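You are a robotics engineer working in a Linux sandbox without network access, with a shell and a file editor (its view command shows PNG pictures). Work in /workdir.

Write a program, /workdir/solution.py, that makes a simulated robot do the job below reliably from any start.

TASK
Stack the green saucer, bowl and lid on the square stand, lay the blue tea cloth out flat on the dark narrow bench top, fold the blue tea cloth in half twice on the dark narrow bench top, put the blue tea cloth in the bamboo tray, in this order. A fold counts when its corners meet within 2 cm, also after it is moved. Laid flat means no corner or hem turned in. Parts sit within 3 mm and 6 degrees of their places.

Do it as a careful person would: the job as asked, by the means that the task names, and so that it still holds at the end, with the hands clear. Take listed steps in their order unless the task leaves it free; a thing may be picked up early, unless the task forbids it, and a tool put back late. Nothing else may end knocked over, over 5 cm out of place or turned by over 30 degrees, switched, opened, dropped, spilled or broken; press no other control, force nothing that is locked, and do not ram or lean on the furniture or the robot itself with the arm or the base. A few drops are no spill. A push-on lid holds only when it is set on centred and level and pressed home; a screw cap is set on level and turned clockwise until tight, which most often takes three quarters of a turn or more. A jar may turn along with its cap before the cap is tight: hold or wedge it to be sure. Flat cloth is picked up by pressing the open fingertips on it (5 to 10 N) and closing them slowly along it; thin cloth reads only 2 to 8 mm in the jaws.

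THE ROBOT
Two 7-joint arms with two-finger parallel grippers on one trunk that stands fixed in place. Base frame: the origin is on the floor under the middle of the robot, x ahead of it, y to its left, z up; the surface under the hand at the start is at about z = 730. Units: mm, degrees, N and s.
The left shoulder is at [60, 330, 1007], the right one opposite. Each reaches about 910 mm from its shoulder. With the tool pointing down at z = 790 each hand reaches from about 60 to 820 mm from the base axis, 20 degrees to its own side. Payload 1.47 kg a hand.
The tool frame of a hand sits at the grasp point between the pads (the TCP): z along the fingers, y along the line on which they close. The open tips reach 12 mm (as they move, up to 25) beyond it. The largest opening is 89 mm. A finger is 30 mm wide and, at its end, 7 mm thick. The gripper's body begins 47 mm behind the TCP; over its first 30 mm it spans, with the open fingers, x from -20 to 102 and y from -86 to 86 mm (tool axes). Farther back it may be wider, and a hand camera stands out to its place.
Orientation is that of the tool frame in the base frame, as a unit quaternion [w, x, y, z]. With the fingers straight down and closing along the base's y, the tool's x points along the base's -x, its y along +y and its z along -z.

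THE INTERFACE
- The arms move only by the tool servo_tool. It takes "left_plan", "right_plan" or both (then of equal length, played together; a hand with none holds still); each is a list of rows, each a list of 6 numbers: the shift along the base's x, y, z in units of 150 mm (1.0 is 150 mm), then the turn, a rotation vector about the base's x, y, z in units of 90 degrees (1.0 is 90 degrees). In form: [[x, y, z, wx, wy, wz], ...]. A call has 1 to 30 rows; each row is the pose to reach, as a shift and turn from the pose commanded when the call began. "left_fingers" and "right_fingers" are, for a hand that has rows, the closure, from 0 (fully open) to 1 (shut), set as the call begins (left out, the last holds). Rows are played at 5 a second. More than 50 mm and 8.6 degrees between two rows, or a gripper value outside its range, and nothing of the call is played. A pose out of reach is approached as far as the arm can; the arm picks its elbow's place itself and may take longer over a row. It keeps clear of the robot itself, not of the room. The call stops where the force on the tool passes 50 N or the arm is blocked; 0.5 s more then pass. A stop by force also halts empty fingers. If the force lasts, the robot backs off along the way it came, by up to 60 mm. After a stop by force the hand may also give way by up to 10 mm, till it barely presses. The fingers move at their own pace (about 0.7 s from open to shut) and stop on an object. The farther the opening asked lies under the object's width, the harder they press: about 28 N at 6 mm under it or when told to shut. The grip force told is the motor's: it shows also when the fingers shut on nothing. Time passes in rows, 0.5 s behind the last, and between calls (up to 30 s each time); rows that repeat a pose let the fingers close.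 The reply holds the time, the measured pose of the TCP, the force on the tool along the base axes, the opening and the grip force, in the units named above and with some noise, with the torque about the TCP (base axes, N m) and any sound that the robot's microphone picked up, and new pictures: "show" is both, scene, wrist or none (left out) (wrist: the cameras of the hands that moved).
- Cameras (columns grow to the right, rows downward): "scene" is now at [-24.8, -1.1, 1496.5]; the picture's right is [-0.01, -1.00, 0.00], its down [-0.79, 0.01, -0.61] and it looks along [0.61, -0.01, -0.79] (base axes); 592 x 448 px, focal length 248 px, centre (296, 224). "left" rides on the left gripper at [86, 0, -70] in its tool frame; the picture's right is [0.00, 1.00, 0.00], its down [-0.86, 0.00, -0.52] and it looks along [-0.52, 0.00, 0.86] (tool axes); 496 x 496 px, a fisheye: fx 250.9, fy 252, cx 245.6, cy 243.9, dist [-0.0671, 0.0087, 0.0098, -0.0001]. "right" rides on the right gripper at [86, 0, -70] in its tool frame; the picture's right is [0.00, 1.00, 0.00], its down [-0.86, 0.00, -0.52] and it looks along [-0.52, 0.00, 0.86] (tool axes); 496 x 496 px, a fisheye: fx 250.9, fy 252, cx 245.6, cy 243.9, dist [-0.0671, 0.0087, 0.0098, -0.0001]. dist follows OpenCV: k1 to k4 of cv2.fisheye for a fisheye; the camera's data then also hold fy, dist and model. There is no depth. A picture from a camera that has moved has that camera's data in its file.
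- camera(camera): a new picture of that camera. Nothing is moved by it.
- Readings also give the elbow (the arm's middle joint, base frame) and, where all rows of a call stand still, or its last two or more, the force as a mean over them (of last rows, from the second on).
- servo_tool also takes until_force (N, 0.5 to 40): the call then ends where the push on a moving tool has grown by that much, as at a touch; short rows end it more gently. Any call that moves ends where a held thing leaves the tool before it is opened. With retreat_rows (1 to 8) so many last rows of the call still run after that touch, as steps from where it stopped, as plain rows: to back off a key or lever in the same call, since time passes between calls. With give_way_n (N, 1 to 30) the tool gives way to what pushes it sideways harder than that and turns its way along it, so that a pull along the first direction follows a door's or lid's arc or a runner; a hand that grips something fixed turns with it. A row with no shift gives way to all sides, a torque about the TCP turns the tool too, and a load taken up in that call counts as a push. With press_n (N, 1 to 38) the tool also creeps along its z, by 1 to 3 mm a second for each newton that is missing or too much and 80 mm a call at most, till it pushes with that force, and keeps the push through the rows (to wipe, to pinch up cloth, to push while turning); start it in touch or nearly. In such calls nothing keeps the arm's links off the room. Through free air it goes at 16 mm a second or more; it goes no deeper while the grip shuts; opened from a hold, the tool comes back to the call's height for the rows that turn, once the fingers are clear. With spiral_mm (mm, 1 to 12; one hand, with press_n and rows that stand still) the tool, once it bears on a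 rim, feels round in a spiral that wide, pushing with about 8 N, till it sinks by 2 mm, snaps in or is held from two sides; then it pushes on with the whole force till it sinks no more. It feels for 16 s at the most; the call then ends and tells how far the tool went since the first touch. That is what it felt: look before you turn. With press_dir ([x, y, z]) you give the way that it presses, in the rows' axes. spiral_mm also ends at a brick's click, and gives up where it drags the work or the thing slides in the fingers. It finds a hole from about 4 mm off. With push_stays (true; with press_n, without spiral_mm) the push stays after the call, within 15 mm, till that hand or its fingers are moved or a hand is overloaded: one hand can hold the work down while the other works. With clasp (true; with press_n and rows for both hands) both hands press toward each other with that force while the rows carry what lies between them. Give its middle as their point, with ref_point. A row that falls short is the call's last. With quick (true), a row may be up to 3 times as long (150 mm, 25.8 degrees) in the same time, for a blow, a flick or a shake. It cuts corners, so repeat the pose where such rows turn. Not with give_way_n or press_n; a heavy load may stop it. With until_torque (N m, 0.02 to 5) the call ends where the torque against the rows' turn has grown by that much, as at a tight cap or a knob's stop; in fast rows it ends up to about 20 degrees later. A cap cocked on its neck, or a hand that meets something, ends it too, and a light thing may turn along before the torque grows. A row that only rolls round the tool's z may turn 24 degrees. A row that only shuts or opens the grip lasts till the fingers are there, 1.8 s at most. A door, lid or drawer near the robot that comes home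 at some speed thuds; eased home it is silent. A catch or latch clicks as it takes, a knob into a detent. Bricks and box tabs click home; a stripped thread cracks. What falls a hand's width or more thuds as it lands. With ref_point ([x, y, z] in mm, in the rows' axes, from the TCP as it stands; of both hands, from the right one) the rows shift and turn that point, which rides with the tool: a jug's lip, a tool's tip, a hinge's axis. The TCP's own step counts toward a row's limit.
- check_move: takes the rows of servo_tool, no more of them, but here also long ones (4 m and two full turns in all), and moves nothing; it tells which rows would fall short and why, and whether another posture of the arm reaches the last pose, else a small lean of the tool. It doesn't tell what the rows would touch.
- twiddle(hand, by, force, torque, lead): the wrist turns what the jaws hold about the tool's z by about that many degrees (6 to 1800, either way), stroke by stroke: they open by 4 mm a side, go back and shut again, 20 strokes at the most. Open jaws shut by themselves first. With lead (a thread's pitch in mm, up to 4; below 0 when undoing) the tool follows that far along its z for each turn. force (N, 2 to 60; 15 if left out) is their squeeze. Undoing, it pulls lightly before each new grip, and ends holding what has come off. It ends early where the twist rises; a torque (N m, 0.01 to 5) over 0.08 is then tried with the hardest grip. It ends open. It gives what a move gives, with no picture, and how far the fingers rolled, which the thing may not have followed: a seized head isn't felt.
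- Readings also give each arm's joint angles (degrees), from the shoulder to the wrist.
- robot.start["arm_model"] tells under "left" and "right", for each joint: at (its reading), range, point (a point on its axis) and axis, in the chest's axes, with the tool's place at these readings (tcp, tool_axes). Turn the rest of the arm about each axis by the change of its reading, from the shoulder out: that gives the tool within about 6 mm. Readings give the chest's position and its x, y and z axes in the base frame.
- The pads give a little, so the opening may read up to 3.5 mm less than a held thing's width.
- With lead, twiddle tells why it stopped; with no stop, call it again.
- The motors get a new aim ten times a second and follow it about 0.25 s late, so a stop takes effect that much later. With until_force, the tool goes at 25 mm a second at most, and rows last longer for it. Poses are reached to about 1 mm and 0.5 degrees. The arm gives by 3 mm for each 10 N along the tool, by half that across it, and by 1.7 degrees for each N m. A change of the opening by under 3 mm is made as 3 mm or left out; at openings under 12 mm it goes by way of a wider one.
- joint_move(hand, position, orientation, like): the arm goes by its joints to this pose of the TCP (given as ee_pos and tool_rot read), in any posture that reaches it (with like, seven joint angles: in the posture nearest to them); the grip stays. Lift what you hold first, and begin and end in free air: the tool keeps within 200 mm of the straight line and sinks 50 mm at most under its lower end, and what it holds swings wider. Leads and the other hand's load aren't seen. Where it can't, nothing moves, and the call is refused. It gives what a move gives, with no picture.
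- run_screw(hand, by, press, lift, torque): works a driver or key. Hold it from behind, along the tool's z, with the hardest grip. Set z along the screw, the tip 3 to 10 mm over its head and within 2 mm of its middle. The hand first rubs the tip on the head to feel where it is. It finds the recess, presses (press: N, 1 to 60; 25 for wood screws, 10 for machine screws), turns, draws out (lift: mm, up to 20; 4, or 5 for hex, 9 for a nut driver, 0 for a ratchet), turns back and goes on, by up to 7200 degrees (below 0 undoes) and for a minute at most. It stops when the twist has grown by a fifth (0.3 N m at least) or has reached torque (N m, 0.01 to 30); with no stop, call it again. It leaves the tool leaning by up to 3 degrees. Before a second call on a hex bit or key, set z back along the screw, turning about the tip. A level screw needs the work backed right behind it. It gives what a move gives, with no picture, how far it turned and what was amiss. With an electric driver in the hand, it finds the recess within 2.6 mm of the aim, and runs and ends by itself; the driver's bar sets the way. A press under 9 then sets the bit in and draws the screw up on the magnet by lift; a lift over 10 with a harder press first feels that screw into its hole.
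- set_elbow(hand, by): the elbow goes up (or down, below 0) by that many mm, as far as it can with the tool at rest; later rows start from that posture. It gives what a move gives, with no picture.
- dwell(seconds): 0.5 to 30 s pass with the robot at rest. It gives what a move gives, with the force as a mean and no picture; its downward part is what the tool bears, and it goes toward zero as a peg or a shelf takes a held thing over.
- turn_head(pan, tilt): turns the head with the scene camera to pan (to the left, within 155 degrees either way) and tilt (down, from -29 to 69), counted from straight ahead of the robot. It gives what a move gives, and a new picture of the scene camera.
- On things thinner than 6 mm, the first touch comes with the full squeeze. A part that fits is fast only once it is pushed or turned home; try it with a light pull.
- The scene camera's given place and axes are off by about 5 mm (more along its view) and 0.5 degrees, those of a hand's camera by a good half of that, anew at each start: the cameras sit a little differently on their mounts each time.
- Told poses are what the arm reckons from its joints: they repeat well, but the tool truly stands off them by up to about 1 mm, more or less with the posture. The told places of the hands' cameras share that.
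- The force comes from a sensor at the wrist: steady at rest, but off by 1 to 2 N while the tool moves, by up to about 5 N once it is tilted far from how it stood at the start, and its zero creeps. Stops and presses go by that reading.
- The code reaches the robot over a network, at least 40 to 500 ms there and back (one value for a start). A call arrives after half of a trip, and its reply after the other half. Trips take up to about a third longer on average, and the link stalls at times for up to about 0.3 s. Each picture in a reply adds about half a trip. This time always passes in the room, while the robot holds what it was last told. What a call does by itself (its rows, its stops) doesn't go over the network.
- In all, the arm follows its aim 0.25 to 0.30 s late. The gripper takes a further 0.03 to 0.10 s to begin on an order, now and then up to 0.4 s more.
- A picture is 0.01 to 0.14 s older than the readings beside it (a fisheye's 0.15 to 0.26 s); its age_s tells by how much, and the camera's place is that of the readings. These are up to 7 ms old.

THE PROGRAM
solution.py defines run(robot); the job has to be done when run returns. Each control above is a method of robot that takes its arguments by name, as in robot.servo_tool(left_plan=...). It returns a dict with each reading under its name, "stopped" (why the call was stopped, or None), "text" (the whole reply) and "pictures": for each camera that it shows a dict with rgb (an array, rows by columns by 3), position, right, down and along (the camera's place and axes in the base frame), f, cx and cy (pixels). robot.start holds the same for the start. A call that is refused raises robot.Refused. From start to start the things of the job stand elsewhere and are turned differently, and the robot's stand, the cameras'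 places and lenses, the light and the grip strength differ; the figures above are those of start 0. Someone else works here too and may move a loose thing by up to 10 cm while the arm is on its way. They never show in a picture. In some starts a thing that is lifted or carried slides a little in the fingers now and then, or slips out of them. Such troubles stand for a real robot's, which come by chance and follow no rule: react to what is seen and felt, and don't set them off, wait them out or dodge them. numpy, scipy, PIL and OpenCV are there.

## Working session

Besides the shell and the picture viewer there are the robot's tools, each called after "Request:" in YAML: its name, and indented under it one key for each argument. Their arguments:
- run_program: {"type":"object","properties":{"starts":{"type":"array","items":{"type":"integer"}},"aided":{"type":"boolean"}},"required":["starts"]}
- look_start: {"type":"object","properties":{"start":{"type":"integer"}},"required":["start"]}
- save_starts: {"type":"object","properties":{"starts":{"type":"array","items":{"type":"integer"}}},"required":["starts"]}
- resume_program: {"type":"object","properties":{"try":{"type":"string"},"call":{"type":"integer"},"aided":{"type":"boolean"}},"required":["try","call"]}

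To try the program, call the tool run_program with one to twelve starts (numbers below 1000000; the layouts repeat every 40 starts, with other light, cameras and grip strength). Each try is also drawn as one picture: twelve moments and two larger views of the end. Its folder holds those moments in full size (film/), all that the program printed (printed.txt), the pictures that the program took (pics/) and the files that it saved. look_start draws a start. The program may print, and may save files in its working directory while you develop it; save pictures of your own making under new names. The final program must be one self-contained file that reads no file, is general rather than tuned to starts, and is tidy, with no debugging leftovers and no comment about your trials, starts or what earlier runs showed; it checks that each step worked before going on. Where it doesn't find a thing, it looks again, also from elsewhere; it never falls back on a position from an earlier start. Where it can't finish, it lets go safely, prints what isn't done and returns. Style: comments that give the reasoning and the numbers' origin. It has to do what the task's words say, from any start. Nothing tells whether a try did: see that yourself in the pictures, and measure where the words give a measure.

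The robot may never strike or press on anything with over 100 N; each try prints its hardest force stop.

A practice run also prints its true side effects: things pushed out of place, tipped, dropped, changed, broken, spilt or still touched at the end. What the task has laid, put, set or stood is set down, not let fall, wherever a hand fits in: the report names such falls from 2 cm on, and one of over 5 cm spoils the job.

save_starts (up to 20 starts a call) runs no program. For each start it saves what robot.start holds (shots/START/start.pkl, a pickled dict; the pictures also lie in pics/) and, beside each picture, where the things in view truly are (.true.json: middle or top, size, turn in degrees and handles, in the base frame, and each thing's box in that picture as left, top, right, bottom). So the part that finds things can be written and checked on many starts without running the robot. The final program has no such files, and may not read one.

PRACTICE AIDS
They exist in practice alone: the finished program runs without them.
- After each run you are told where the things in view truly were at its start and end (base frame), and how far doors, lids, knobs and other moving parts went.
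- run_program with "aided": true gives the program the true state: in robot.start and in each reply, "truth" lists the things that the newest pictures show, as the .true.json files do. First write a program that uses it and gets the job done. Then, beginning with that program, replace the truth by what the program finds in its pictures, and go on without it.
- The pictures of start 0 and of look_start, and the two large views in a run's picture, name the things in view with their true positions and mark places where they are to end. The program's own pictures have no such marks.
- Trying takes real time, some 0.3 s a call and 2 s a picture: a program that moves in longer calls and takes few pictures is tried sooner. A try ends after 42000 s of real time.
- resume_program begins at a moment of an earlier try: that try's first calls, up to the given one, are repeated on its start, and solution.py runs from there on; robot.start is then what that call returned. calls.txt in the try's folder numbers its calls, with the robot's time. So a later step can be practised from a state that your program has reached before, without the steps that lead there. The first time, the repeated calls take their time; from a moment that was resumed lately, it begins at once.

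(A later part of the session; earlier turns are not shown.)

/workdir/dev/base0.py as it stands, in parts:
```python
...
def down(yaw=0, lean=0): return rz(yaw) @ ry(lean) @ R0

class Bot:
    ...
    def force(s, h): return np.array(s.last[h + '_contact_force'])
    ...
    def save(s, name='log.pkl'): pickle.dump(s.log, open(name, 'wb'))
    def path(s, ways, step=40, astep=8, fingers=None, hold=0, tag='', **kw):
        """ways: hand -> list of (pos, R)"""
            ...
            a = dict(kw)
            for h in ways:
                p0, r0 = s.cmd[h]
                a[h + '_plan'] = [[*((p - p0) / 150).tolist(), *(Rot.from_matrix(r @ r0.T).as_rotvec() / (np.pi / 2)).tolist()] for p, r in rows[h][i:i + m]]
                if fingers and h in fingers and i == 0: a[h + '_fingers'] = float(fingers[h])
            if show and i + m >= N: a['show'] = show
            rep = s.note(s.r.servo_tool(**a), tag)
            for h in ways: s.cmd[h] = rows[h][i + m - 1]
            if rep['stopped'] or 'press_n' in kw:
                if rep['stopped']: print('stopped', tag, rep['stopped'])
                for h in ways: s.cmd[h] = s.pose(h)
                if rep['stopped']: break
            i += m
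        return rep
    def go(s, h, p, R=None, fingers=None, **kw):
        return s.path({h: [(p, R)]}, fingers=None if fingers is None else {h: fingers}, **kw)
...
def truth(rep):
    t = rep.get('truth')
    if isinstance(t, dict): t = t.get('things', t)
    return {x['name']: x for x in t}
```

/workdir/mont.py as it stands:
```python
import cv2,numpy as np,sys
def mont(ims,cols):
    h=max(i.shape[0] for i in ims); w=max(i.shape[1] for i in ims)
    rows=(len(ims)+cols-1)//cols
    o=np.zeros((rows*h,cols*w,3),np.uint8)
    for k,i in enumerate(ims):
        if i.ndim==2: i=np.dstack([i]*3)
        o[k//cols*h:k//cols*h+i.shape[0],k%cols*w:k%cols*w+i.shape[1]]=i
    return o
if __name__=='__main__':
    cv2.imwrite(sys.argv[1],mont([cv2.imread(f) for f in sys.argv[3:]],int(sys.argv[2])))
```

View /workdir/v/a.png

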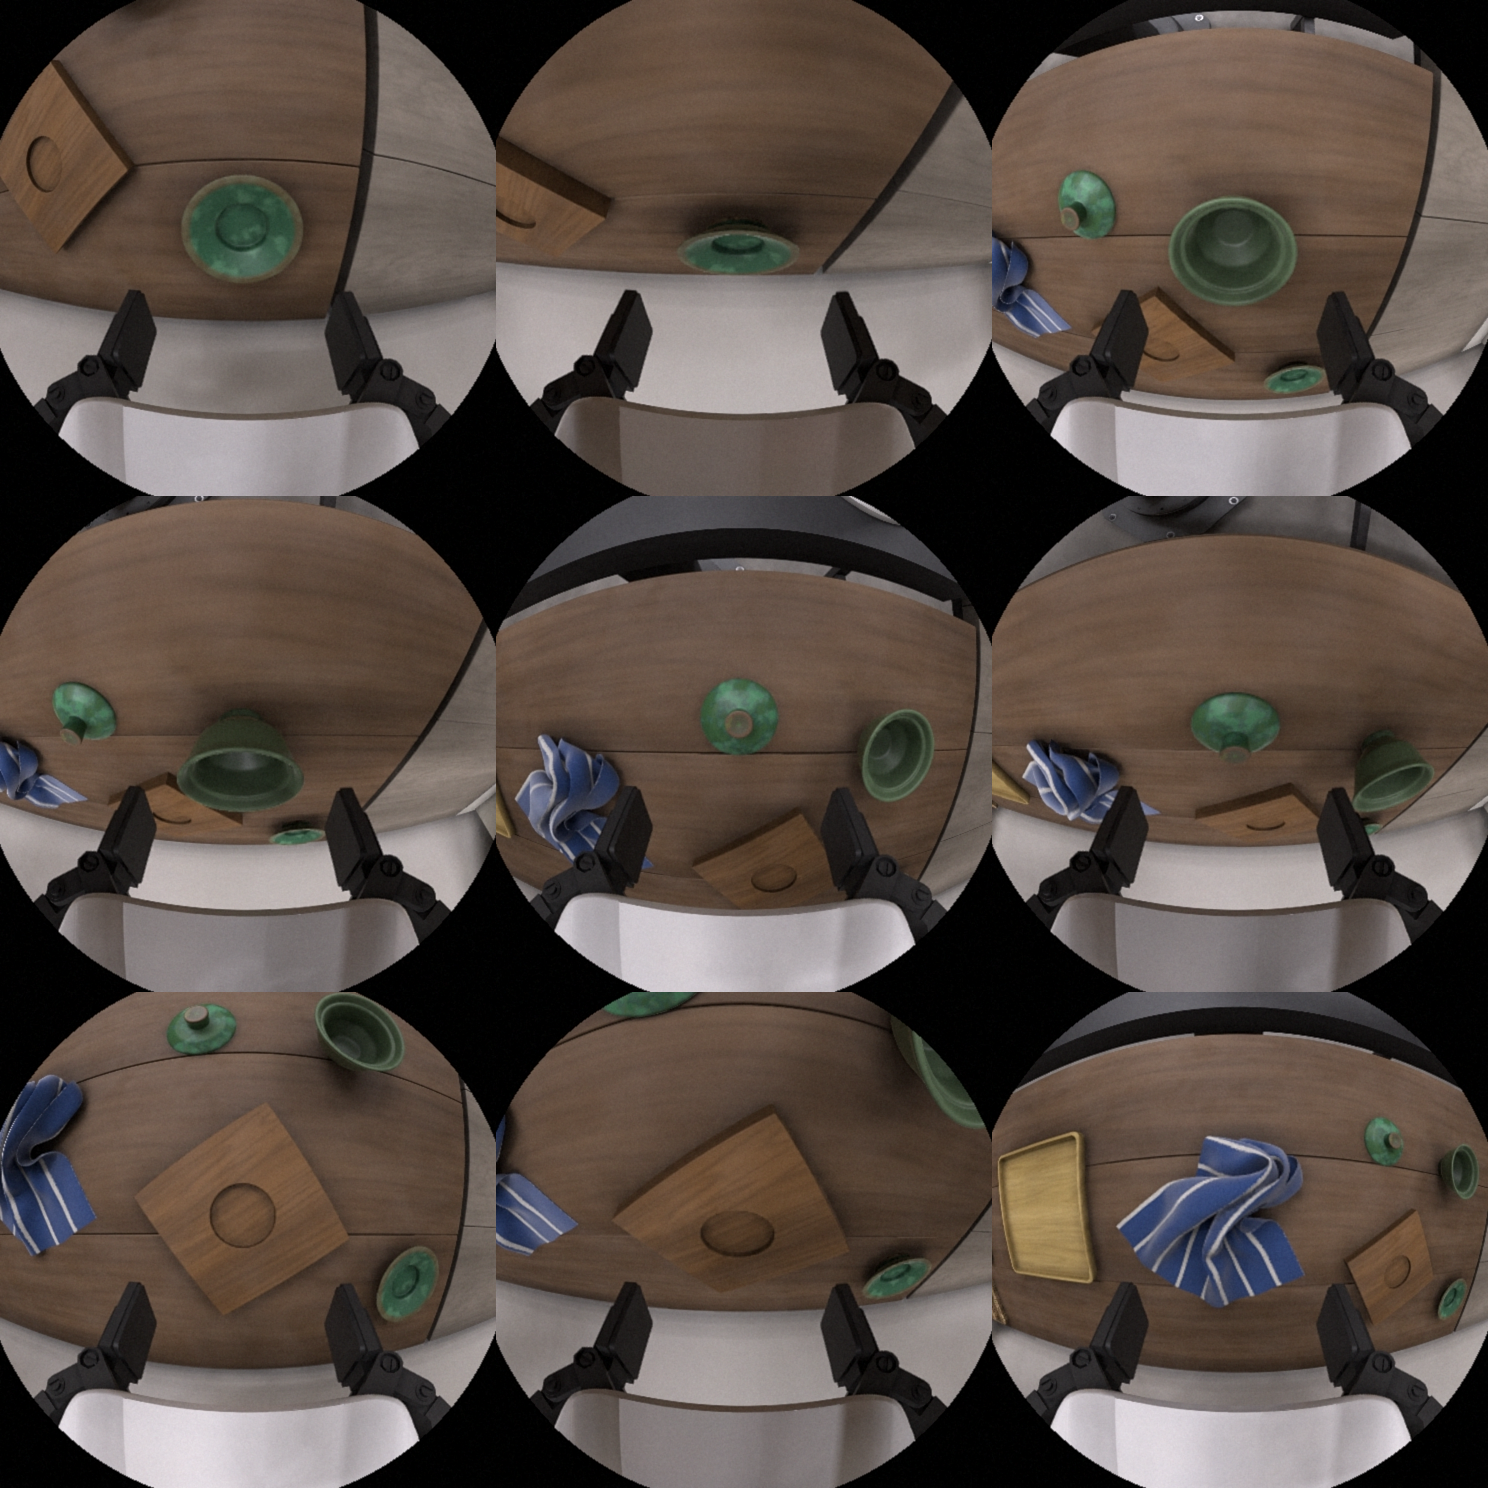

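```bash
cd /workdir && python3 - <<'E'
s=open('dev/base0.py').read()
s=s.replace("""            if rep['stopped'] or 'press_n' in kw:
                if rep['stopped']: print('stopped', tag, rep['stopped'])
""","""            short = [l for l in rep['text'].split('\\n') if 'out of reach' in l]
            if short: print(tag, short)
            if rep['stopped'] or 'press_n' in kw or short:
                if rep['stopped']: print('stopped', tag, rep['stopped'])
""")
s=s.replace("if rep['stopped']: break","if rep['stopped'] or short: break")
s+='''
def brief(r, h):
    keep = ('clock', h + '_ee_pos', h + '_contact', h + '_finger', h + '_mean')
    std = ('left_', 'right_', 'chest', 'head', 'left joints', 'right joints')
    return ' | '.join(l for l in r['text'].split('\\n') if l.startswith(keep) or not l.startswith(std))
def cloth(r):
    c = truth(r).get('blue tea cloth')
    return c and {k: c[k] for k in c if k not in ('name', 'box')}
'''
open('dev/base0.py','w').write(s)
E
cat > dev/e2.py <<'E'
def pinch(b, h, p, yaw, opening=40):
    cl = 1 - opening / 89
    b.go(h, [p[0], p[1], 800], down(yaw), fingers=cl)
    r = b.go(h, [p[0], p[1], 765], show='wrist', hold=1); print('above', brief(r, h))
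    r = b.go(h, [p[0], p[1], 735], step=5, until_force=4); print('touch', brief(r, h))
    r = b.go(h, b.cmd[h][0], hold=4, press_n=7, show='wrist'); print('press', brief(r, h))
    r = b.go(h, b.cmd[h][0], hold=8, press_n=7, fingers=1, show='wrist'); print('shut', brief(r, h))
    r = b.go(h, b.cmd[h][0] + [0, 0, 30], step=10, hold=2, show='wrist'); print('lift', brief(r, h)); print(cloth(r))

def run(robot):
    b = Bot(robot)
    t0=time.time()
    b.go('right', [430, -250, 950], down(0))
    pinch(b, 'left', [470, 80], 0)
    print(time.time()-t0)
    b.go('left', [470, 130, 800])
    pinch(b, 'right', [432, -98], 0)
    print(time.time()-t0)
    r=b.path({'left': [([400, 100, 1000], None)], 'right': [([400, -100, 1000], None)]}, step=20, hold=3, show='both'); print(brief(r,'left'), brief(r,'right'), cloth(r))
    for w in (110,120,130,140):
        r=b.path({'left': [([400, w, 1000], None)], 'right': [([400, -w, 1000], None)]}, step=5, hold=3, show='scene'); print(brief(r,'left'), brief(r,'right'), cloth(r))
        if abs(b.force('left')[1])>3: break
    print(time.time()-t0)
    b.save()
E
cat dev/base0.py dev/e2.py > solution.py
```

```text
(no output)
```

Request:
run_program:
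  starts: [1]
  aided: true

```text
start 1: the program ran to its end; ended at 46 s after 19 calls; force stops 0; side effects: tea cloth is still touched; picture: runs/005_start1/film.png
truly, at the start (base frame, mm): square brewing stand middle [482.0, 231.0, 737.0], turned -56.0 degrees; green saucer middle [543.0, 388.0, 739.0], turned 115.0 degrees; brewing bowl middle [338.0, 314.0, 753.0], turned 161.0 degrees; brewing bowl lid middle [320.0, 195.0, 743.0], turned -113.0 degrees; blue tea cloth middle [406.0, 15.0, 746.0], its own corners [[394.0, -30.0, 731.0], [380.0, 67.0, 732.0], [483.0, 100.0, 731.0], [424.0, -120.0, 731.0]], 35% lying open; dark narrow bench top top [424.0, -265.0, 730.0], turned -90.0 degrees; cloth tray top [400.0, -255.0, 735.0], turned -90.0 degrees; bamboo tray middle [400.0, -255.0, 739.0], turned -90.0 degrees
truly, at the end (base frame, mm): square brewing stand middle [482.0, 231.0, 737.0], turned -56.0 degrees; green saucer middle [543.0, 388.0, 739.0], turned 115.0 degrees; brewing bowl middle [338.0, 314.0, 753.0], turned 161.0 degrees; brewing bowl lid middle [320.0, 195.0, 743.0], turned -113.0 degrees; blue tea cloth middle [397.0, 101.0, 811.0], its own corners [[384.0, -19.0, 731.0], [362.0, 138.0, 737.0], [412.0, 140.0, 973.0], [438.0, 80.0, 742.0]], 20% lying open; dark narrow bench top top [424.0, -265.0, 730.0], turned -90.0 degrees; cloth tray top [400.0, -255.0, 735.0], turned -90.0 degrees; bamboo tray middle [400.0, -255.0, 739.0], turned -90.0 degrees; upper lantern storey middle [310.0, -455.0, 750.0], turned -90.0 degrees; large lantern roof middle [435.0, -500.0, 753.0], turned -90.0 degrees
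 [-0.2, -0.2, 0.3] | left_mean force: [-0.09, -0.12, 0.23] | left_finger_gap: 2.3 | left_finger_force: 2.7 clock: 39.5 | right_ee_pos: [400.5, -110.0, 998.1] | right_contact_force: [-0.4, 0.2, -0.1] | right_mean force: [-0.21, -0.01, 0.02] | right_finger_gap: 0.0 | right_finger_force: 18.5 {'centre': [392.0, 77.0, 811.0], 'corners': [[335.0, 0.0, 736.0], [392.0, -31.0, 731.0], [474.0, 106.0, 731.0], [353.0, 122.0, 810.0]], 'top_z': 986.0, 'own_corners': [[392.0, -31.0, 731.0], [359.0, 116.0, 738.0], [413.0, 111.0, 973.0], [431.0, 54.0, 740.0]], 'lies_open': 0.18}
clock: 41.6 | left_ee_pos: [398.6, 120.2, 996.2] | left_contact_force: [0.0, -0.2, 0.1] | left_mean force: [0.0, -0.17, 0.05] | left_finger_gap: 2.3 | left_finger_force: 2.8 clock: 41.6 | right_ee_pos: [400.1, -120.6, 998.0] | right_contact_force: [0.0, 0.2, 0.2] | right_mean force: [-0.08, 0.0, 0.19] | right_finger_gap: 0.0 | right_finger_force: 17.8 {'centre': [394.0, 83.0, 811.0], 'corners': [[335.0, 7.0, 737.0], [389.0, -30.0, 731.0], [479.0, 107.0, 731.0], [361.0, 131.0, 850.0]], 'top_z': 986.0, 'own_corners': [[389.0, -30.0, 731.0], [360.0, 121.0, 737.0], [412.0, 120.0, 973.0], [430.0, 62.0, 741.0]], 'lies_open': 0.18}
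clock: 43.6 | left_ee_pos: [399.1, 130.5, 996.4] | left_contact_force: [-0.2, -0.2, 0.0] | left_mean force: [-0.11, -0.12, 0.06] | left_finger_gap: 2.3 | left_finger_force: 2.8 clock: 43.6 | right_ee_pos: [400.3, -129.9, 997.9] | right_contact_force: [-0.3, 0.2, 0.1] | right_mean force: [-0.21, 0.02, 0.04] | right_finger_gap: 0.0 | right_finger_force: 17.9 {'centre': [396.0, 93.0, 811.0], 'corners': [[337.0, 19.0, 737.0], [386.0, -24.0, 731.0], [484.0, 118.0, 732.0], [362.0, 141.0, 850.0]], 'top_z': 986.0, 'own_corners': [[386.0, -24.0, 731.0], [360.0, 131.0, 737.0], [413.0, 131.0, 973.0], [435.0, 72.0, 741.0]], 'lies_open': 0.19}
clock: 45.7 | left_ee_pos: [398.8, 140.0, 996.3] | left_contact_force: [0.0, -0.3, -0.2] | left_mean force: [-0.11, -0.2, -0.05] | left_finger_gap: 2.3 | left_finger_force: 2.5 clock: 45.7 | right_ee_pos: [399.8, -140.5, 997.9] | right_contact_force: [-0.1, 0.0, -0.1] | right_mean force: [-0.3, -0.12, 0.08] | right_finger_gap: 0.0 | right_finger_force: 17.9 {'centre': [397.0, 101.0, 811.0], 'corners': [[337.0, 27.0, 736.0], [384.0, -19.0, 731.0], [486.0, 126.0, 732.0], [368.0, 150.0, 892.0]], 'top_z': 986.0, 'own_corners': [[384.0, -19.0, 731.0], [362.0, 138.0, 737.0], [412.0, 140.0, 973.0], [438.0, 80.0, 742.0]], 'lies_open': 0.2}
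87.86032271385193
```

```bash
cd /workdir && cat runs/005_start1/printed.txt | cut -c1-700 | head -22; ls runs/005_start1/pics/*.png | tr '\n' ' '; python3 mont.py v/a.png 4 $(ls runs/005_start1/pics/*.png | sed -n '4,15p')
```

```text
above clock: 5.8 | left_ee_pos: [470.2, 80.0, 764.7] | left_contact_force: [0.0, -0.1, 0.0] | left_finger_gap: 40.3 | left_finger_force: 0.1
stopped  stopped in row 4 (left hand): the force on the tool changed by as much as was asked; the commanded pose now lies on the row's line, as far along as the tool got
touch clock: 7.7 | left_ee_pos: [471.1, 79.6, 755.4] | left_contact_force: [0.1, -0.2, 0.6] | left_finger_gap: 40.3 | left_finger_force: 0.2 | stopped in row 4 (left hand): the force on the tool changed by as much as was asked; the commanded pose now lies on the row's line, as far along as the tool got
press clock: 9.5 | left_ee_pos: [471.3, 77.6, 755.2] | left_contact_force: [-0.9, -0.7, 7.9] | left_mean force: [-0.55, -0.31, 6.53] | left_finger_gap: 37.2 | left_finger_force: 1.3
shut clock: 17.1 | left_ee_pos: [471.5, 78.9, 756.1] | left_contact_force: [-0.3, -0.1, 6.1] | left_mean force: [-0.58, -0.03, 6.84] | left_finger_gap: 2.3 | left_finger_force: 3.3
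lift clock: 19.2 | left_ee_pos: [469.8, 79.7, 782.5] | left_contact_force: [0.0, -0.1, 0.1] | left_mean force: [-0.06, -0.11, 0.04] | left_finger_gap: 2.3 | left_finger_force: 2.6
{'centre': [408.0, 20.0, 747.0], 'corners': [[334.0, 29.0, 742.0], [434.0, -118.0, 731.0], [517.0, 6.0, 731.0], [451.0, 90.0, 746.0]], 'top_z': 788.0, 'own_corners': [[394.0, -30.0, 731.0], [380.0, 67.0, 732.0], [484.0, 80.0, 759.0], [434.0, -118.0, 731.0]], 'lies_open': 0.35}
31.37745714187622
above clock: 24.1 | right_ee_pos: [430.8, -97.3, 764.6] | right_contact_force: [-0.3, 0.0, 0.2] | right_finger_gap: 40.0 | right_finger_force: 0.0
stopped  stopped in row 4 (right hand): the force on the tool changed by as much as was asked; the commanded pose now lies on the row's line, as far along as the tool got
touch clock: 25.9 | right_ee_pos: [432.1, -97.7, 753.9] | right_contact_force: [-0.3, 0.0, 1.0] | right_finger_gap: 40.0 | right_finger_force: 0.5 | stopped in row 4 (right hand): the force on the tool changed by as much as was asked; the commanded pose now lies on the row's line, as far along as the tool got
press clock: 27.8 | right_ee_pos: [432.1, -97.5, 753.9] | right_contact_force: [-0.9, -1.5, 6.8] | right_mean force: [-1.48, -1.27, 6.7] | right_finger_gap: 40.3 | right_finger_force: 0.7
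shut clock: 31.2 | right_ee_pos: [431.2, -97.2, 754.1] | right_contact_force: [-3.3, -1.4, 7.4] | right_mean force: [-2.9, -1.14, 7.02] | right_finger_gap: 0.0 | right_finger_force: 18.1
lift clock: 33.3 | right_ee_pos: [431.3, -97.7, 782.1] | right_contact_force: [0.0, -0.3, 0.0] | right_mean force: [-0.27, -0.25, 0.15] | right_finger_gap: 0.0 | right_finger_force: 17.9
{'centre': [415.0, 39.0, 748.0], 'corners': [[333.0, -9.0, 742.0], [488.0, -85.0, 731.0], [510.0, 110.0, 758.0], [450.0, 137.0, 758.0]], 'top_z': 786.0, 'own_corners': [[394.0, -30.0, 731.0], [376.0, 68.0, 732.0], [483.0, 131.0, 773.0], [488.0, -85.0, 731.0]], 'lies_open': 0.39}
62.98611330986023
clock: 37.1 | left_ee_pos: [398.5, 100.8, 996.6] | left_contact_force: [-0.1, -0.1, -0.1] | left_mean force: [-0.19, -0.06, 0.11] | left_finger_gap: 2.3 | left_finger_force: 2.3 clock: 37.1 | right_ee_pos: [400.5, -100.3, 998.0] | right_contact_force: [-0.1, -0.3, 0.1] | right_mean force: [-0.43, -0.06, 0.23] | right_finger_gap: 0.0 | right_finger_force: 18.0 {'centre': [392.0, 75.0, 811.0], 'corners': [[334.0, -1.0, 736.0], [393.0, -31.0, 731.0], [474.0, 106.0, 731.0], [345.0, 118.0, 784.0]], 'top_z': 986.0, 'own_corners': [[393.0, -31.0, 731.0], [357.0, 116.0, 739.0], [412.0, 101.0, 973.0], [446.0, 45.0, 741.0]], 'lies_open': 0.18}
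clock: 39.5 | left_ee_pos: [399.3, 110.1, 996.1] | left_contact_force: [-0.2, -0.2, 0.3] | left_mean force: [-0.09, -0.12, 0.23] | left_finger_gap: 2.3 | left_finger_force: 2.7 clock: 39.5 | right_ee_pos: [400.5, -110.0, 998.1] | right_contact_force: [-0.4, 0.2, -0.1] | right_mean force: [-0.21, -0.01, 0.02] | right_finger_gap: 0.0 | right_finger_force: 18.5 {'centre': [392.0, 77.0, 811.0], 'corners': [[335.0, 0.0, 736.0], [392.0, -31.0, 731.0], [474.0, 106.0, 731.0], [353.0, 122.0, 810.0]], 'top_z': 986.0, 'own_corners': [[392.0, -31.0, 731.0], [359.0, 116.0, 738.0], [413.0, 111.0, 973.0], [431.0, 54.0, 740.0]], 'lies_open': 0.18}
clock: 41.6 | left_ee_pos: [398.6, 120.2, 996.2] | left_contact_force: [0.0, -0.2, 0.1] | left_mean force: [0.0, -0.17, 0.05] | left_finger_gap: 2.3 | left_finger_force: 2.8 clock: 41.6 | right_ee_pos: [400.1, -120.6, 998.0] | right_contact_force: [0.0, 0.2, 0.2] | right_mean force: [-0.08, 0.0, 0.19] | right_finger_gap: 0.0 | right_finger_force: 17.8 {'centre': [394.0, 83.0, 811.0], 'corners': [[335.0, 7.0, 737.0], [389.0, -30.0, 731.0], [479.0, 107.0, 731.0], [361.0, 131.0, 850.0]], 'top_z': 986.0, 'own_corners': [[389.0, -30.0, 731.0], [360.0, 121.0, 737.0], [412.0, 120.0, 973.0], [430.0, 62.0, 741.0]], 'lies_open': 0.18}
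clock: 43.6 | left_ee_pos: [399.1, 130.5, 996.4] | left_contact_force: [-0.2, -0.2, 0.0] | left_mean force: [-0.11, -0.12, 0.06] | left_finger_gap: 2.3 | left_finger_force: 2.8 clock: 43.6 | right_ee_pos: [400.3, -129.9, 997.9] | right_contact_force: [-0.3, 0.2, 0.1] | right_mean force: [-0.21, 0.02, 0.04] | right_finger_gap: 0.0 | right_finger_force: 17.9 {'centre': [396.0, 93.0, 811.0], 'corners': [[337.0, 19.0, 737.0], [386.0, -24.0, 731.0], [484.0, 118.0, 732.0], [362.0, 141.0, 850.0]], 'top_z': 986.0, 'own_corners': [[386.0, -24.0, 731.0], [360.0, 131.0, 737.0], [413.0, 131.0, 973.0], [435.0, 72.0, 741.0]], 'lies_open': 0.19}
clock: 45.7 | left_ee_pos: [398.8, 140.0, 996.3] | left_contact_force: [0.0, -0.3, -0.2] | left_mean force: [-0.11, -0.2, -0.05] | left_finger_gap: 2.3 | left_finger_force: 2.5 clock: 45.7 | right_ee_pos: [399.8, -140.5, 997.9] | right_contact_force: [-0.1, 0.0, -0.1] | right_mean force: [-0.3, -0.12, 0.08] | right_finger_gap: 0.0 | right_finger_force: 17.9 {'centre': [397.0, 101.0, 811.0], 'corners': [[337.0, 27.0, 736.0], [384.0, -19.0, 731.0], [486.0, 126.0, 732.0], [368.0, 150.0, 892.0]], 'top_z': 986.0, 'own_corners': [[384.0, -19.0, 731.0], [362.0, 138.0, 737.0], [412.0, 140.0, 973.0], [438.0, 80.0, 742.0]], 'lies_open': 0.2}
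87.86032271385193
runs/005_start1/pics/000_left.png runs/005_start1/pics/000_right.png runs/005_start1/pics/000_scene.png runs/005_start1/pics/003_left.png runs/005_start1/pics/006_left.png runs/005_start1/pics/007_left.png runs/005_start1/pics/009_left.png runs/005_start1/pics/013_right.png runs/005_start1/pics/015_right.png runs/005_start1/pics/016_right.png runs/005_start1/pics/018_right.png runs/005_start1/pics/019_left.png runs/005_start1/pics/019_right.png runs/005_start1/pics/019_scene.png runs/005_start1/pics/020_scene.png runs/005_start1/pics/021_scene.png runs/005_start1/pics/022_scene.png runs/005_start1/pics/023_scene.png 
```

View /workdir/v/a.png

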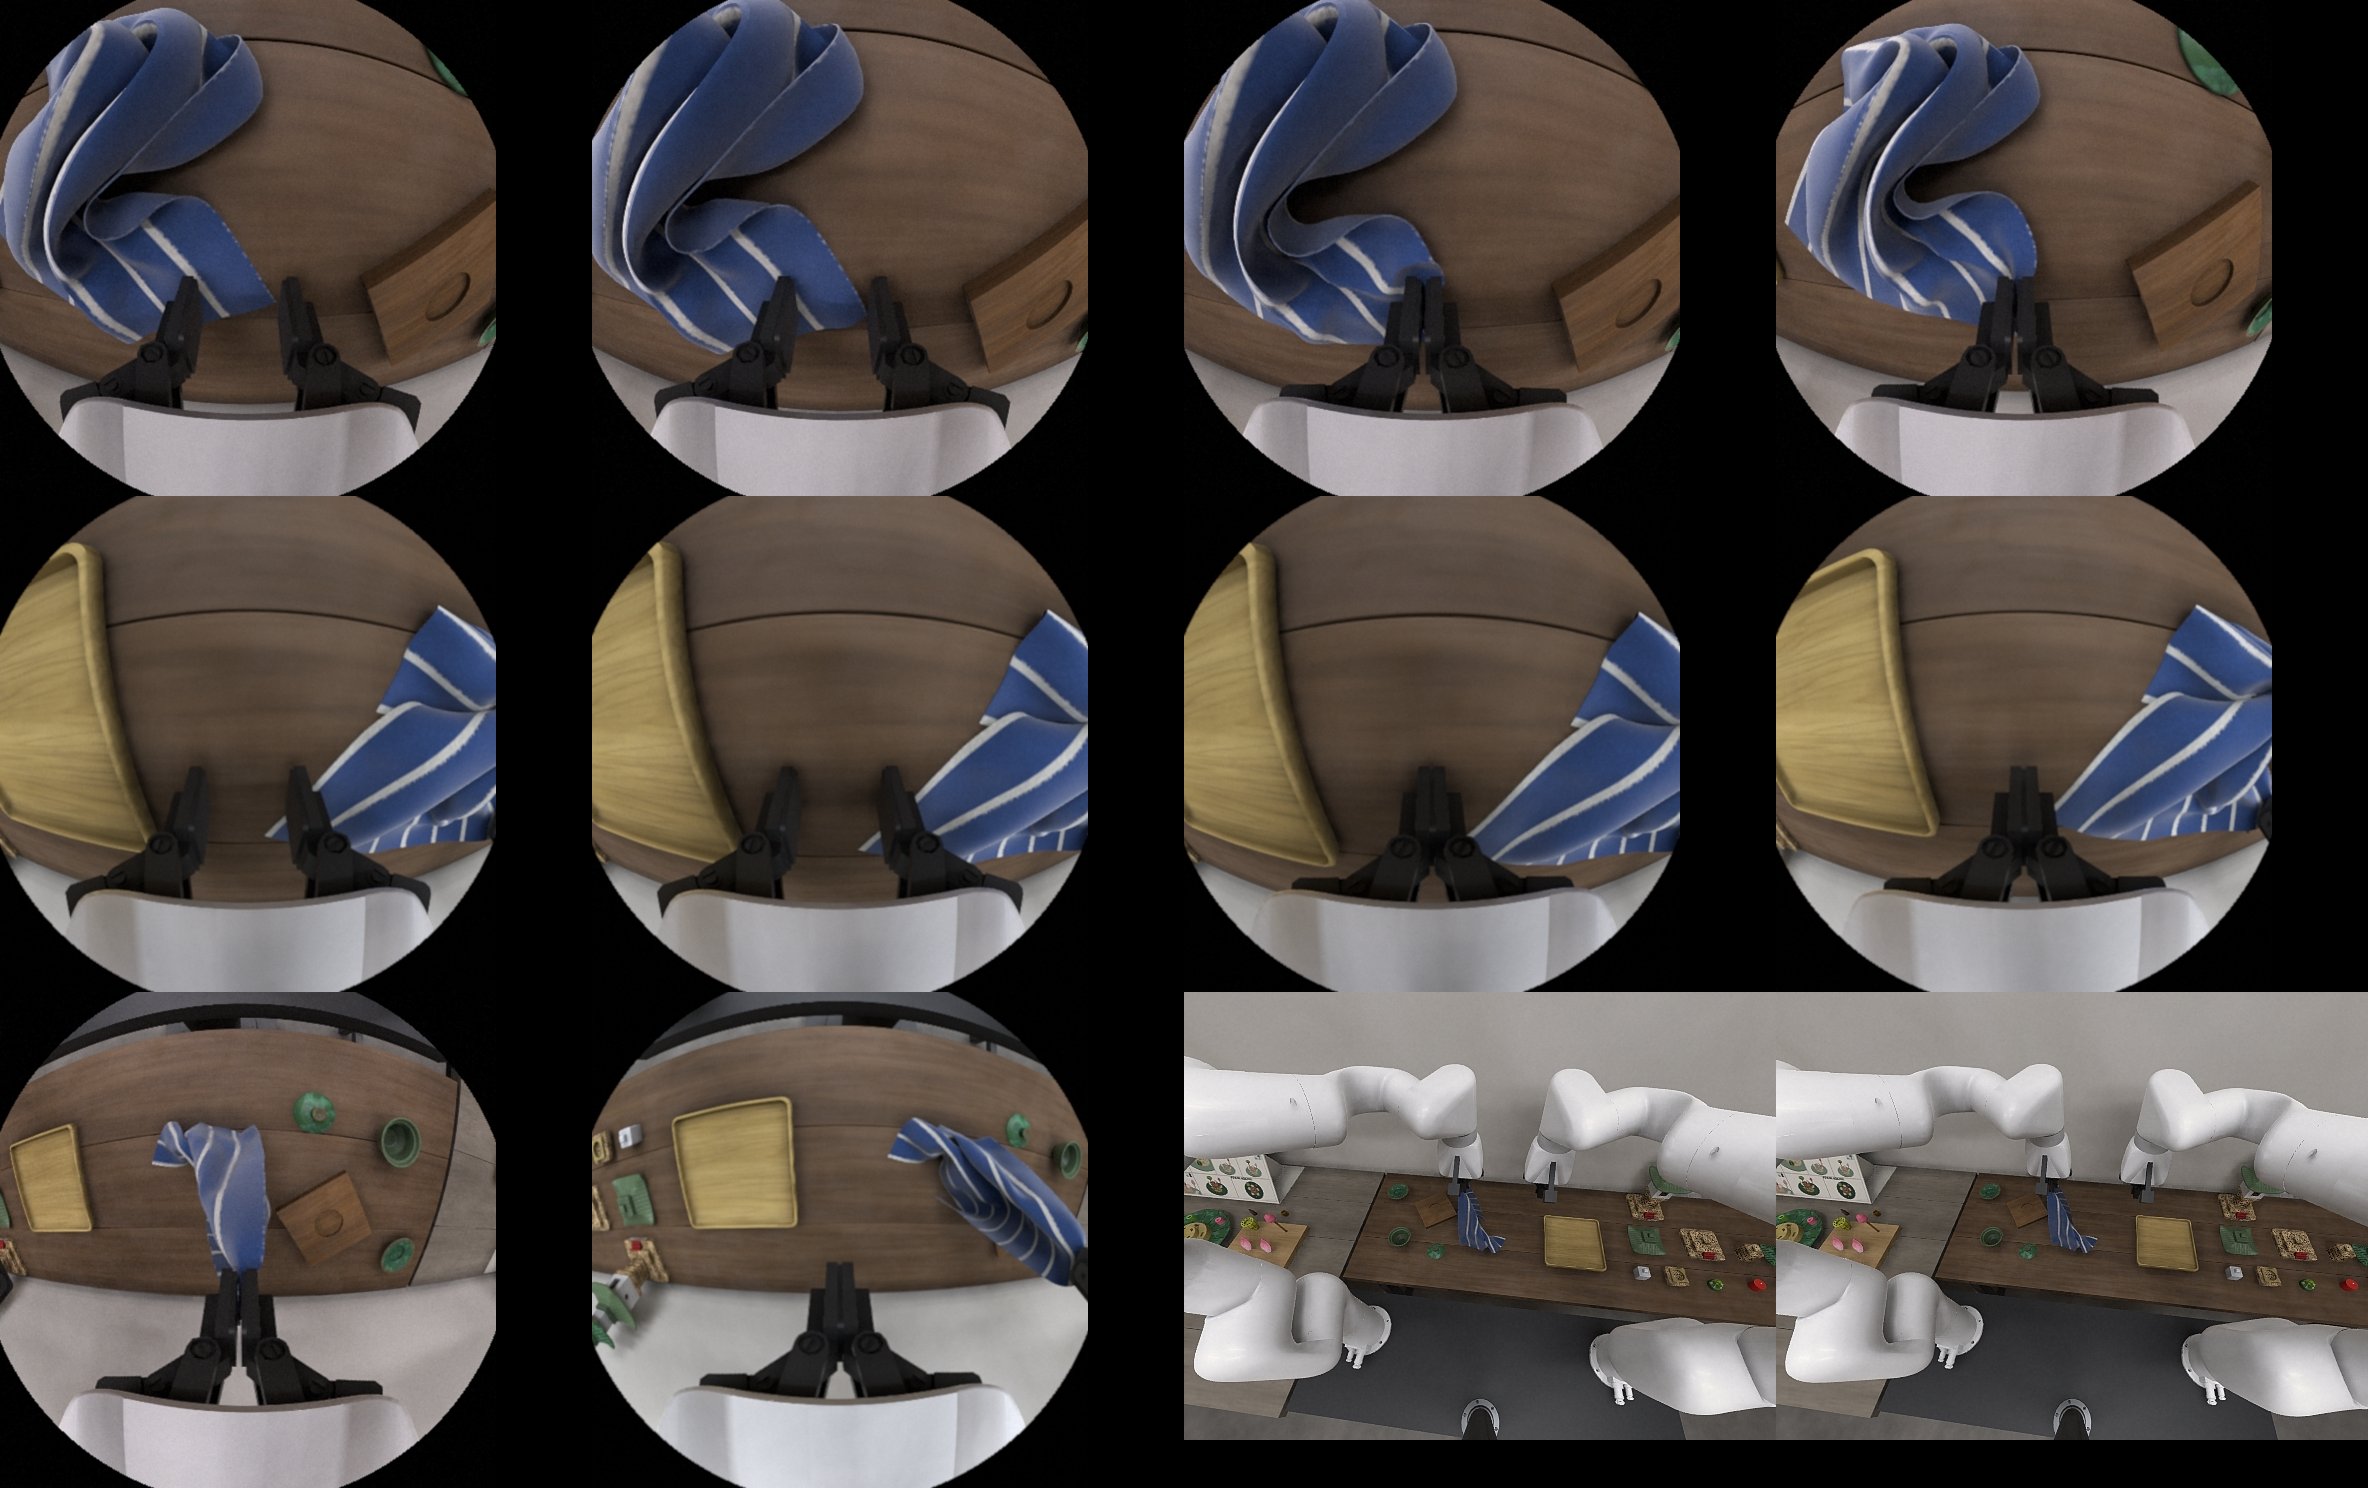

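```bash
cd /workdir && cat > dev/e3.py <<'E'
def pinch(b, h, p, yaw, opening=40, show=None):
    cl = 1 - opening / 89
    b.go(h, [p[0], p[1], 800], down(yaw), fingers=cl)
    r = b.go(h, [p[0], p[1], 762], show=show, hold=1); print('above', brief(r, h))
    r = b.go(h, b.cmd[h][0], hold=4, press_n=7); print('press', brief(r, h))
    r = b.go(h, b.cmd[h][0], hold=3, press_n=7, fingers=1, show=show); print('shut', brief(r, h))
    r = b.go(h, b.cmd[h][0] + [0, 0, 30], step=10, hold=2, show=show); print('lift', brief(r, h)); print(cloth(r))

def run(robot):
    b = Bot(robot)
    t0=time.time()
    pinch(b, 'right', [478, -68], 0, show='wrist')
    print(time.time()-t0)
    r=b.path({'left': [([420, 90, 1020], None)], 'right': [([420, -90, 1020], None)]}, step=20, hold=3, show='both'); print(brief(r,'left'), brief(r,'right'), cloth(r))
    for w in (100,105,110,115,120,125):
        r=b.path({'left': [([420, w, 1020], None)], 'right': [([420, -w, 1020], None)]}, step=5, hold=3, show='scene'); print(brief(r,'left'), brief(r,'right'), cloth(r))
        if abs(b.force('left')[1])>2: break
    print(time.time()-t0)
    b.save()
E
cat dev/base0.py dev/e3.py > solution.py; cat runs/005_start1/calls.txt | head -9
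```

```text
1 1.7 s servo_tool
2 4.5 s servo_tool
3 5.8 s servo_tool
4 7.7 s servo_tool
5 9.5 s servo_tool
6 17.1 s servo_tool
7 19.2 s servo_tool
8 20.6 s servo_tool
9 22.8 s servo_tool
```

Request:
resume_program:
  try: "005_start1"
  call: 8
  aided: true

```text
start 1: the program ran to its end; ended at 43 s after 10 calls; force stops 0; side effects: tea cloth is still touched; picture: runs/006_start1/film.png
truly, at the start (base frame, mm): square brewing stand middle [482.0, 231.0, 737.0], turned -56.0 degrees; green saucer middle [543.0, 388.0, 739.0], turned 115.0 degrees; brewing bowl middle [338.0, 314.0, 753.0], turned 161.0 degrees; brewing bowl lid middle [320.0, 195.0, 743.0], turned -113.0 degrees; blue tea cloth middle [406.0, 15.0, 746.0], its own corners [[394.0, -30.0, 731.0], [380.0, 67.0, 732.0], [483.0, 100.0, 731.0], [424.0, -120.0, 731.0]], 35% lying open; dark narrow bench top top [424.0, -265.0, 730.0], turned -90.0 degrees; cloth tray top [400.0, -255.0, 735.0], turned -90.0 degrees; bamboo tray middle [400.0, -255.0, 739.0], turned -90.0 degrees
truly, at the end (base frame, mm): square brewing stand middle [482.0, 231.0, 737.0], turned -56.0 degrees; green saucer middle [543.0, 388.0, 739.0], turned 115.0 degrees; brewing bowl middle [338.0, 314.0, 753.0], turned 161.0 degrees; brewing bowl lid middle [320.0, 195.0, 743.0], turned -113.0 degrees; blue tea cloth middle [403.0, -8.0, 883.0], its own corners [[365.0, -148.0, 768.0], [405.0, 106.0, 755.0], [435.0, 113.0, 996.0], [424.0, -115.0, 990.0]], 20% lying open; dark narrow bench top top [424.0, -265.0, 730.0], turned -90.0 degrees; cloth tray top [400.0, -255.0, 735.0], turned -90.0 degrees; bamboo tray middle [400.0, -255.0, 739.0], turned -90.0 degrees; upper lantern storey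 middle [310.0, -455.0, 750.0], turned -90.0 degrees
orce: [-0.11, -0.28, 0.01] | left_finger_gap: 2.3 | left_finger_force: 2.9 clock: 37.0 | right_ee_pos: [418.5, -102.1, 1015.1] | right_contact_force: [-0.2, 0.3, 0.0] | right_mean force: [-0.17, 0.15, -0.02] | right_finger_gap: 2.1 | right_finger_force: 24.1 {'centre': [402.0, -3.0, 882.0], 'corners': [[374.0, 112.0, 804.0], [366.0, -142.0, 769.0], [449.0, -98.0, 988.0], [448.0, 98.0, 999.0]], 'top_z': 1009.0, 'own_corners': [[366.0, -142.0, 769.0], [388.0, 114.0, 760.0], [433.0, 100.0, 996.0], [425.0, -102.0, 990.0]], 'lies_open': 0.23}
clock: 38.8 | left_ee_pos: [419.8, 105.0, 1019.6] | left_contact_force: [0.0, -1.1, 0.2] | left_mean force: [-0.04, -1.08, 0.06] | left_finger_gap: 2.9 | left_finger_force: 3.5 clock: 38.8 | right_ee_pos: [417.5, -106.7, 1015.0] | right_contact_force: [-0.1, 0.9, 0.0] | right_mean force: [-0.1, 0.9, 0.03] | right_finger_gap: 2.1 | right_finger_force: 24.2 {'centre': [403.0, -4.0, 882.0], 'corners': [[363.0, -143.0, 769.0], [441.0, -106.0, 996.0], [447.0, 98.0, 997.0], [381.0, 112.0, 802.0]], 'top_z': 1009.0, 'own_corners': [[363.0, -143.0, 769.0], [395.0, 111.0, 758.0], [434.0, 105.0, 996.0], [424.0, -107.0, 990.0]], 'lies_open': 0.21}
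clock: 40.6 | left_ee_pos: [420.0, 110.2, 1019.7] | left_contact_force: [0.1, -1.2, 0.3] | left_mean force: [-0.11, -1.42, 0.06] | left_finger_gap: 2.3 | left_finger_force: 3.0 clock: 40.6 | right_ee_pos: [418.1, -112.0, 1015.2] | right_contact_force: [-0.1, 1.1, 0.0] | right_mean force: [-0.14, 1.3, 0.03] | right_finger_gap: 2.1 | right_finger_force: 24.3 {'centre': [404.0, -7.0, 882.0], 'corners': [[365.0, -147.0, 768.0], [442.0, -112.0, 996.0], [440.0, 110.0, 1001.0], [389.0, 112.0, 812.0]], 'top_z': 1009.0, 'own_corners': [[365.0, -147.0, 768.0], [402.0, 107.0, 755.0], [436.0, 111.0, 996.0], [425.0, -112.0, 990.0]], 'lies_open': 0.2}
clock: 42.5 | left_ee_pos: [419.2, 113.4, 1020.2] | left_contact_force: [0.0, -5.7, -0.1] | left_mean force: [-0.01, -5.54, -0.1] | left_finger_gap: 2.9 | left_finger_force: 3.9 clock: 42.5 | right_ee_pos: [417.4, -114.6, 1015.6] | right_contact_force: [0.0, 5.5, 0.3] | right_mean force: [-0.14, 5.25, 0.27] | right_finger_gap: 2.1 | right_finger_force: 24.3 {'centre': [403.0, -8.0, 883.0], 'corners': [[366.0, -149.0, 768.0], [441.0, -114.0, 996.0], [440.0, 112.0, 1001.0], [394.0, 114.0, 825.0]], 'top_z': 1009.0, 'own_corners': [[366.0, -149.0, 768.0], [405.0, 106.0, 755.0], [435.0, 113.0, 996.0], [424.0, -115.0, 990.0]], 'lies_open': 0.2}
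53.204806089401245
```

```bash
cd /workdir && cat runs/006_start1/printed.txt | cut -c1-500 | head -8; ls runs/006_start1/pics/*.png | tr '\n' ' '; python3 mont.py v/a.png 4 $(ls runs/006_start1/pics/*.png | tail -10 | sed -n '1,6p;9,10p')
```

```text
above clock: 24.2 | right_ee_pos: [477.8, -68.1, 761.9] | right_contact_force: [-0.4, -0.1, 0.0] | right_finger_gap: 40.0 | right_finger_force: 0.0
press clock: 26.2 | right_ee_pos: [478.8, -66.3, 754.6] | right_contact_force: [-1.7, 0.1, 6.6] | right_mean force: [-0.83, 0.06, 3.35] | right_finger_gap: 40.3 | right_finger_force: 1.2
shut clock: 28.3 | right_ee_pos: [480.0, -65.6, 755.6] | right_contact_force: [-0.7, 0.7, 7.7] | right_mean force: [-0.63, 1.07, 7.41] | right_finger_gap: 2.1 | right_finger_force: 24.0
lift clock: 30.3 | right_ee_pos: [477.7, -68.0, 781.2] | right_contact_force: [-0.3, 0.1, 0.2] | right_mean force: [-0.26, -0.04, 0.24] | right_finger_gap: 2.1 | right_finger_force: 23.7
{'centre': [415.0, 36.0, 750.0], 'corners': [[353.0, 86.0, 738.0], [334.0, -10.0, 740.0], [508.0, -65.0, 754.0], [498.0, 129.0, 775.0]], 'top_z': 787.0, 'own_corners': [[395.0, -32.0, 731.0], [375.0, 68.0, 732.0], [483.0, 131.0, 773.0], [485.0, -68.0, 756.0]], 'lies_open': 0.36}
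24.123997449874878
clock: 34.6 | left_ee_pos: [419.5, 90.6, 1020.2] | left_contact_force: [-0.2, -0.2, 0.0] | left_mean force: [-0.31, -0.09, -0.02] | left_finger_gap: 2.3 | left_finger_force: 3.1 clock: 34.6 | right_ee_pos: [417.7, -92.3, 1015.3] | right_contact_force: [-0.2, -0.1, 0.0] | right_mean force: [-0.23, -0.27, 0.22] | right_finger_gap: 2.1 | right_finger_force: 23.9 {'centre': [405.0, -3.0, 879.0], 'corners': [[382.0, -141.0, 771.0], [448.0, -92.0, 987.0], [449.0, 89.0, 998.0], [380.0, 109.0, 804.0]], 
clock: 37.0 | left_ee_pos: [419.4, 100.4, 1019.6] | left_contact_force: [-0.3, -0.4, -0.1] | left_mean force: [-0.11, -0.28, 0.01] | left_finger_gap: 2.3 | left_finger_force: 2.9 clock: 37.0 | right_ee_pos: [418.5, -102.1, 1015.1] | right_contact_force: [-0.2, 0.3, 0.0] | right_mean force: [-0.17, 0.15, -0.02] | right_finger_gap: 2.1 | right_finger_force: 24.1 {'centre': [402.0, -3.0, 882.0], 'corners': [[374.0, 112.0, 804.0], [366.0, -142.0, 769.0], [449.0, -98.0, 988.0], [448.0, 98.0, 999.0]],
runs/006_start1/pics/014_right.png runs/006_start1/pics/016_right.png runs/006_start1/pics/018_right.png runs/006_start1/pics/019_left.png runs/006_start1/pics/019_right.png runs/006_start1/pics/019_scene.png runs/006_start1/pics/020_scene.png runs/006_start1/pics/021_scene.png runs/006_start1/pics/022_scene.png runs/006_start1/pics/023_scene.png 
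```

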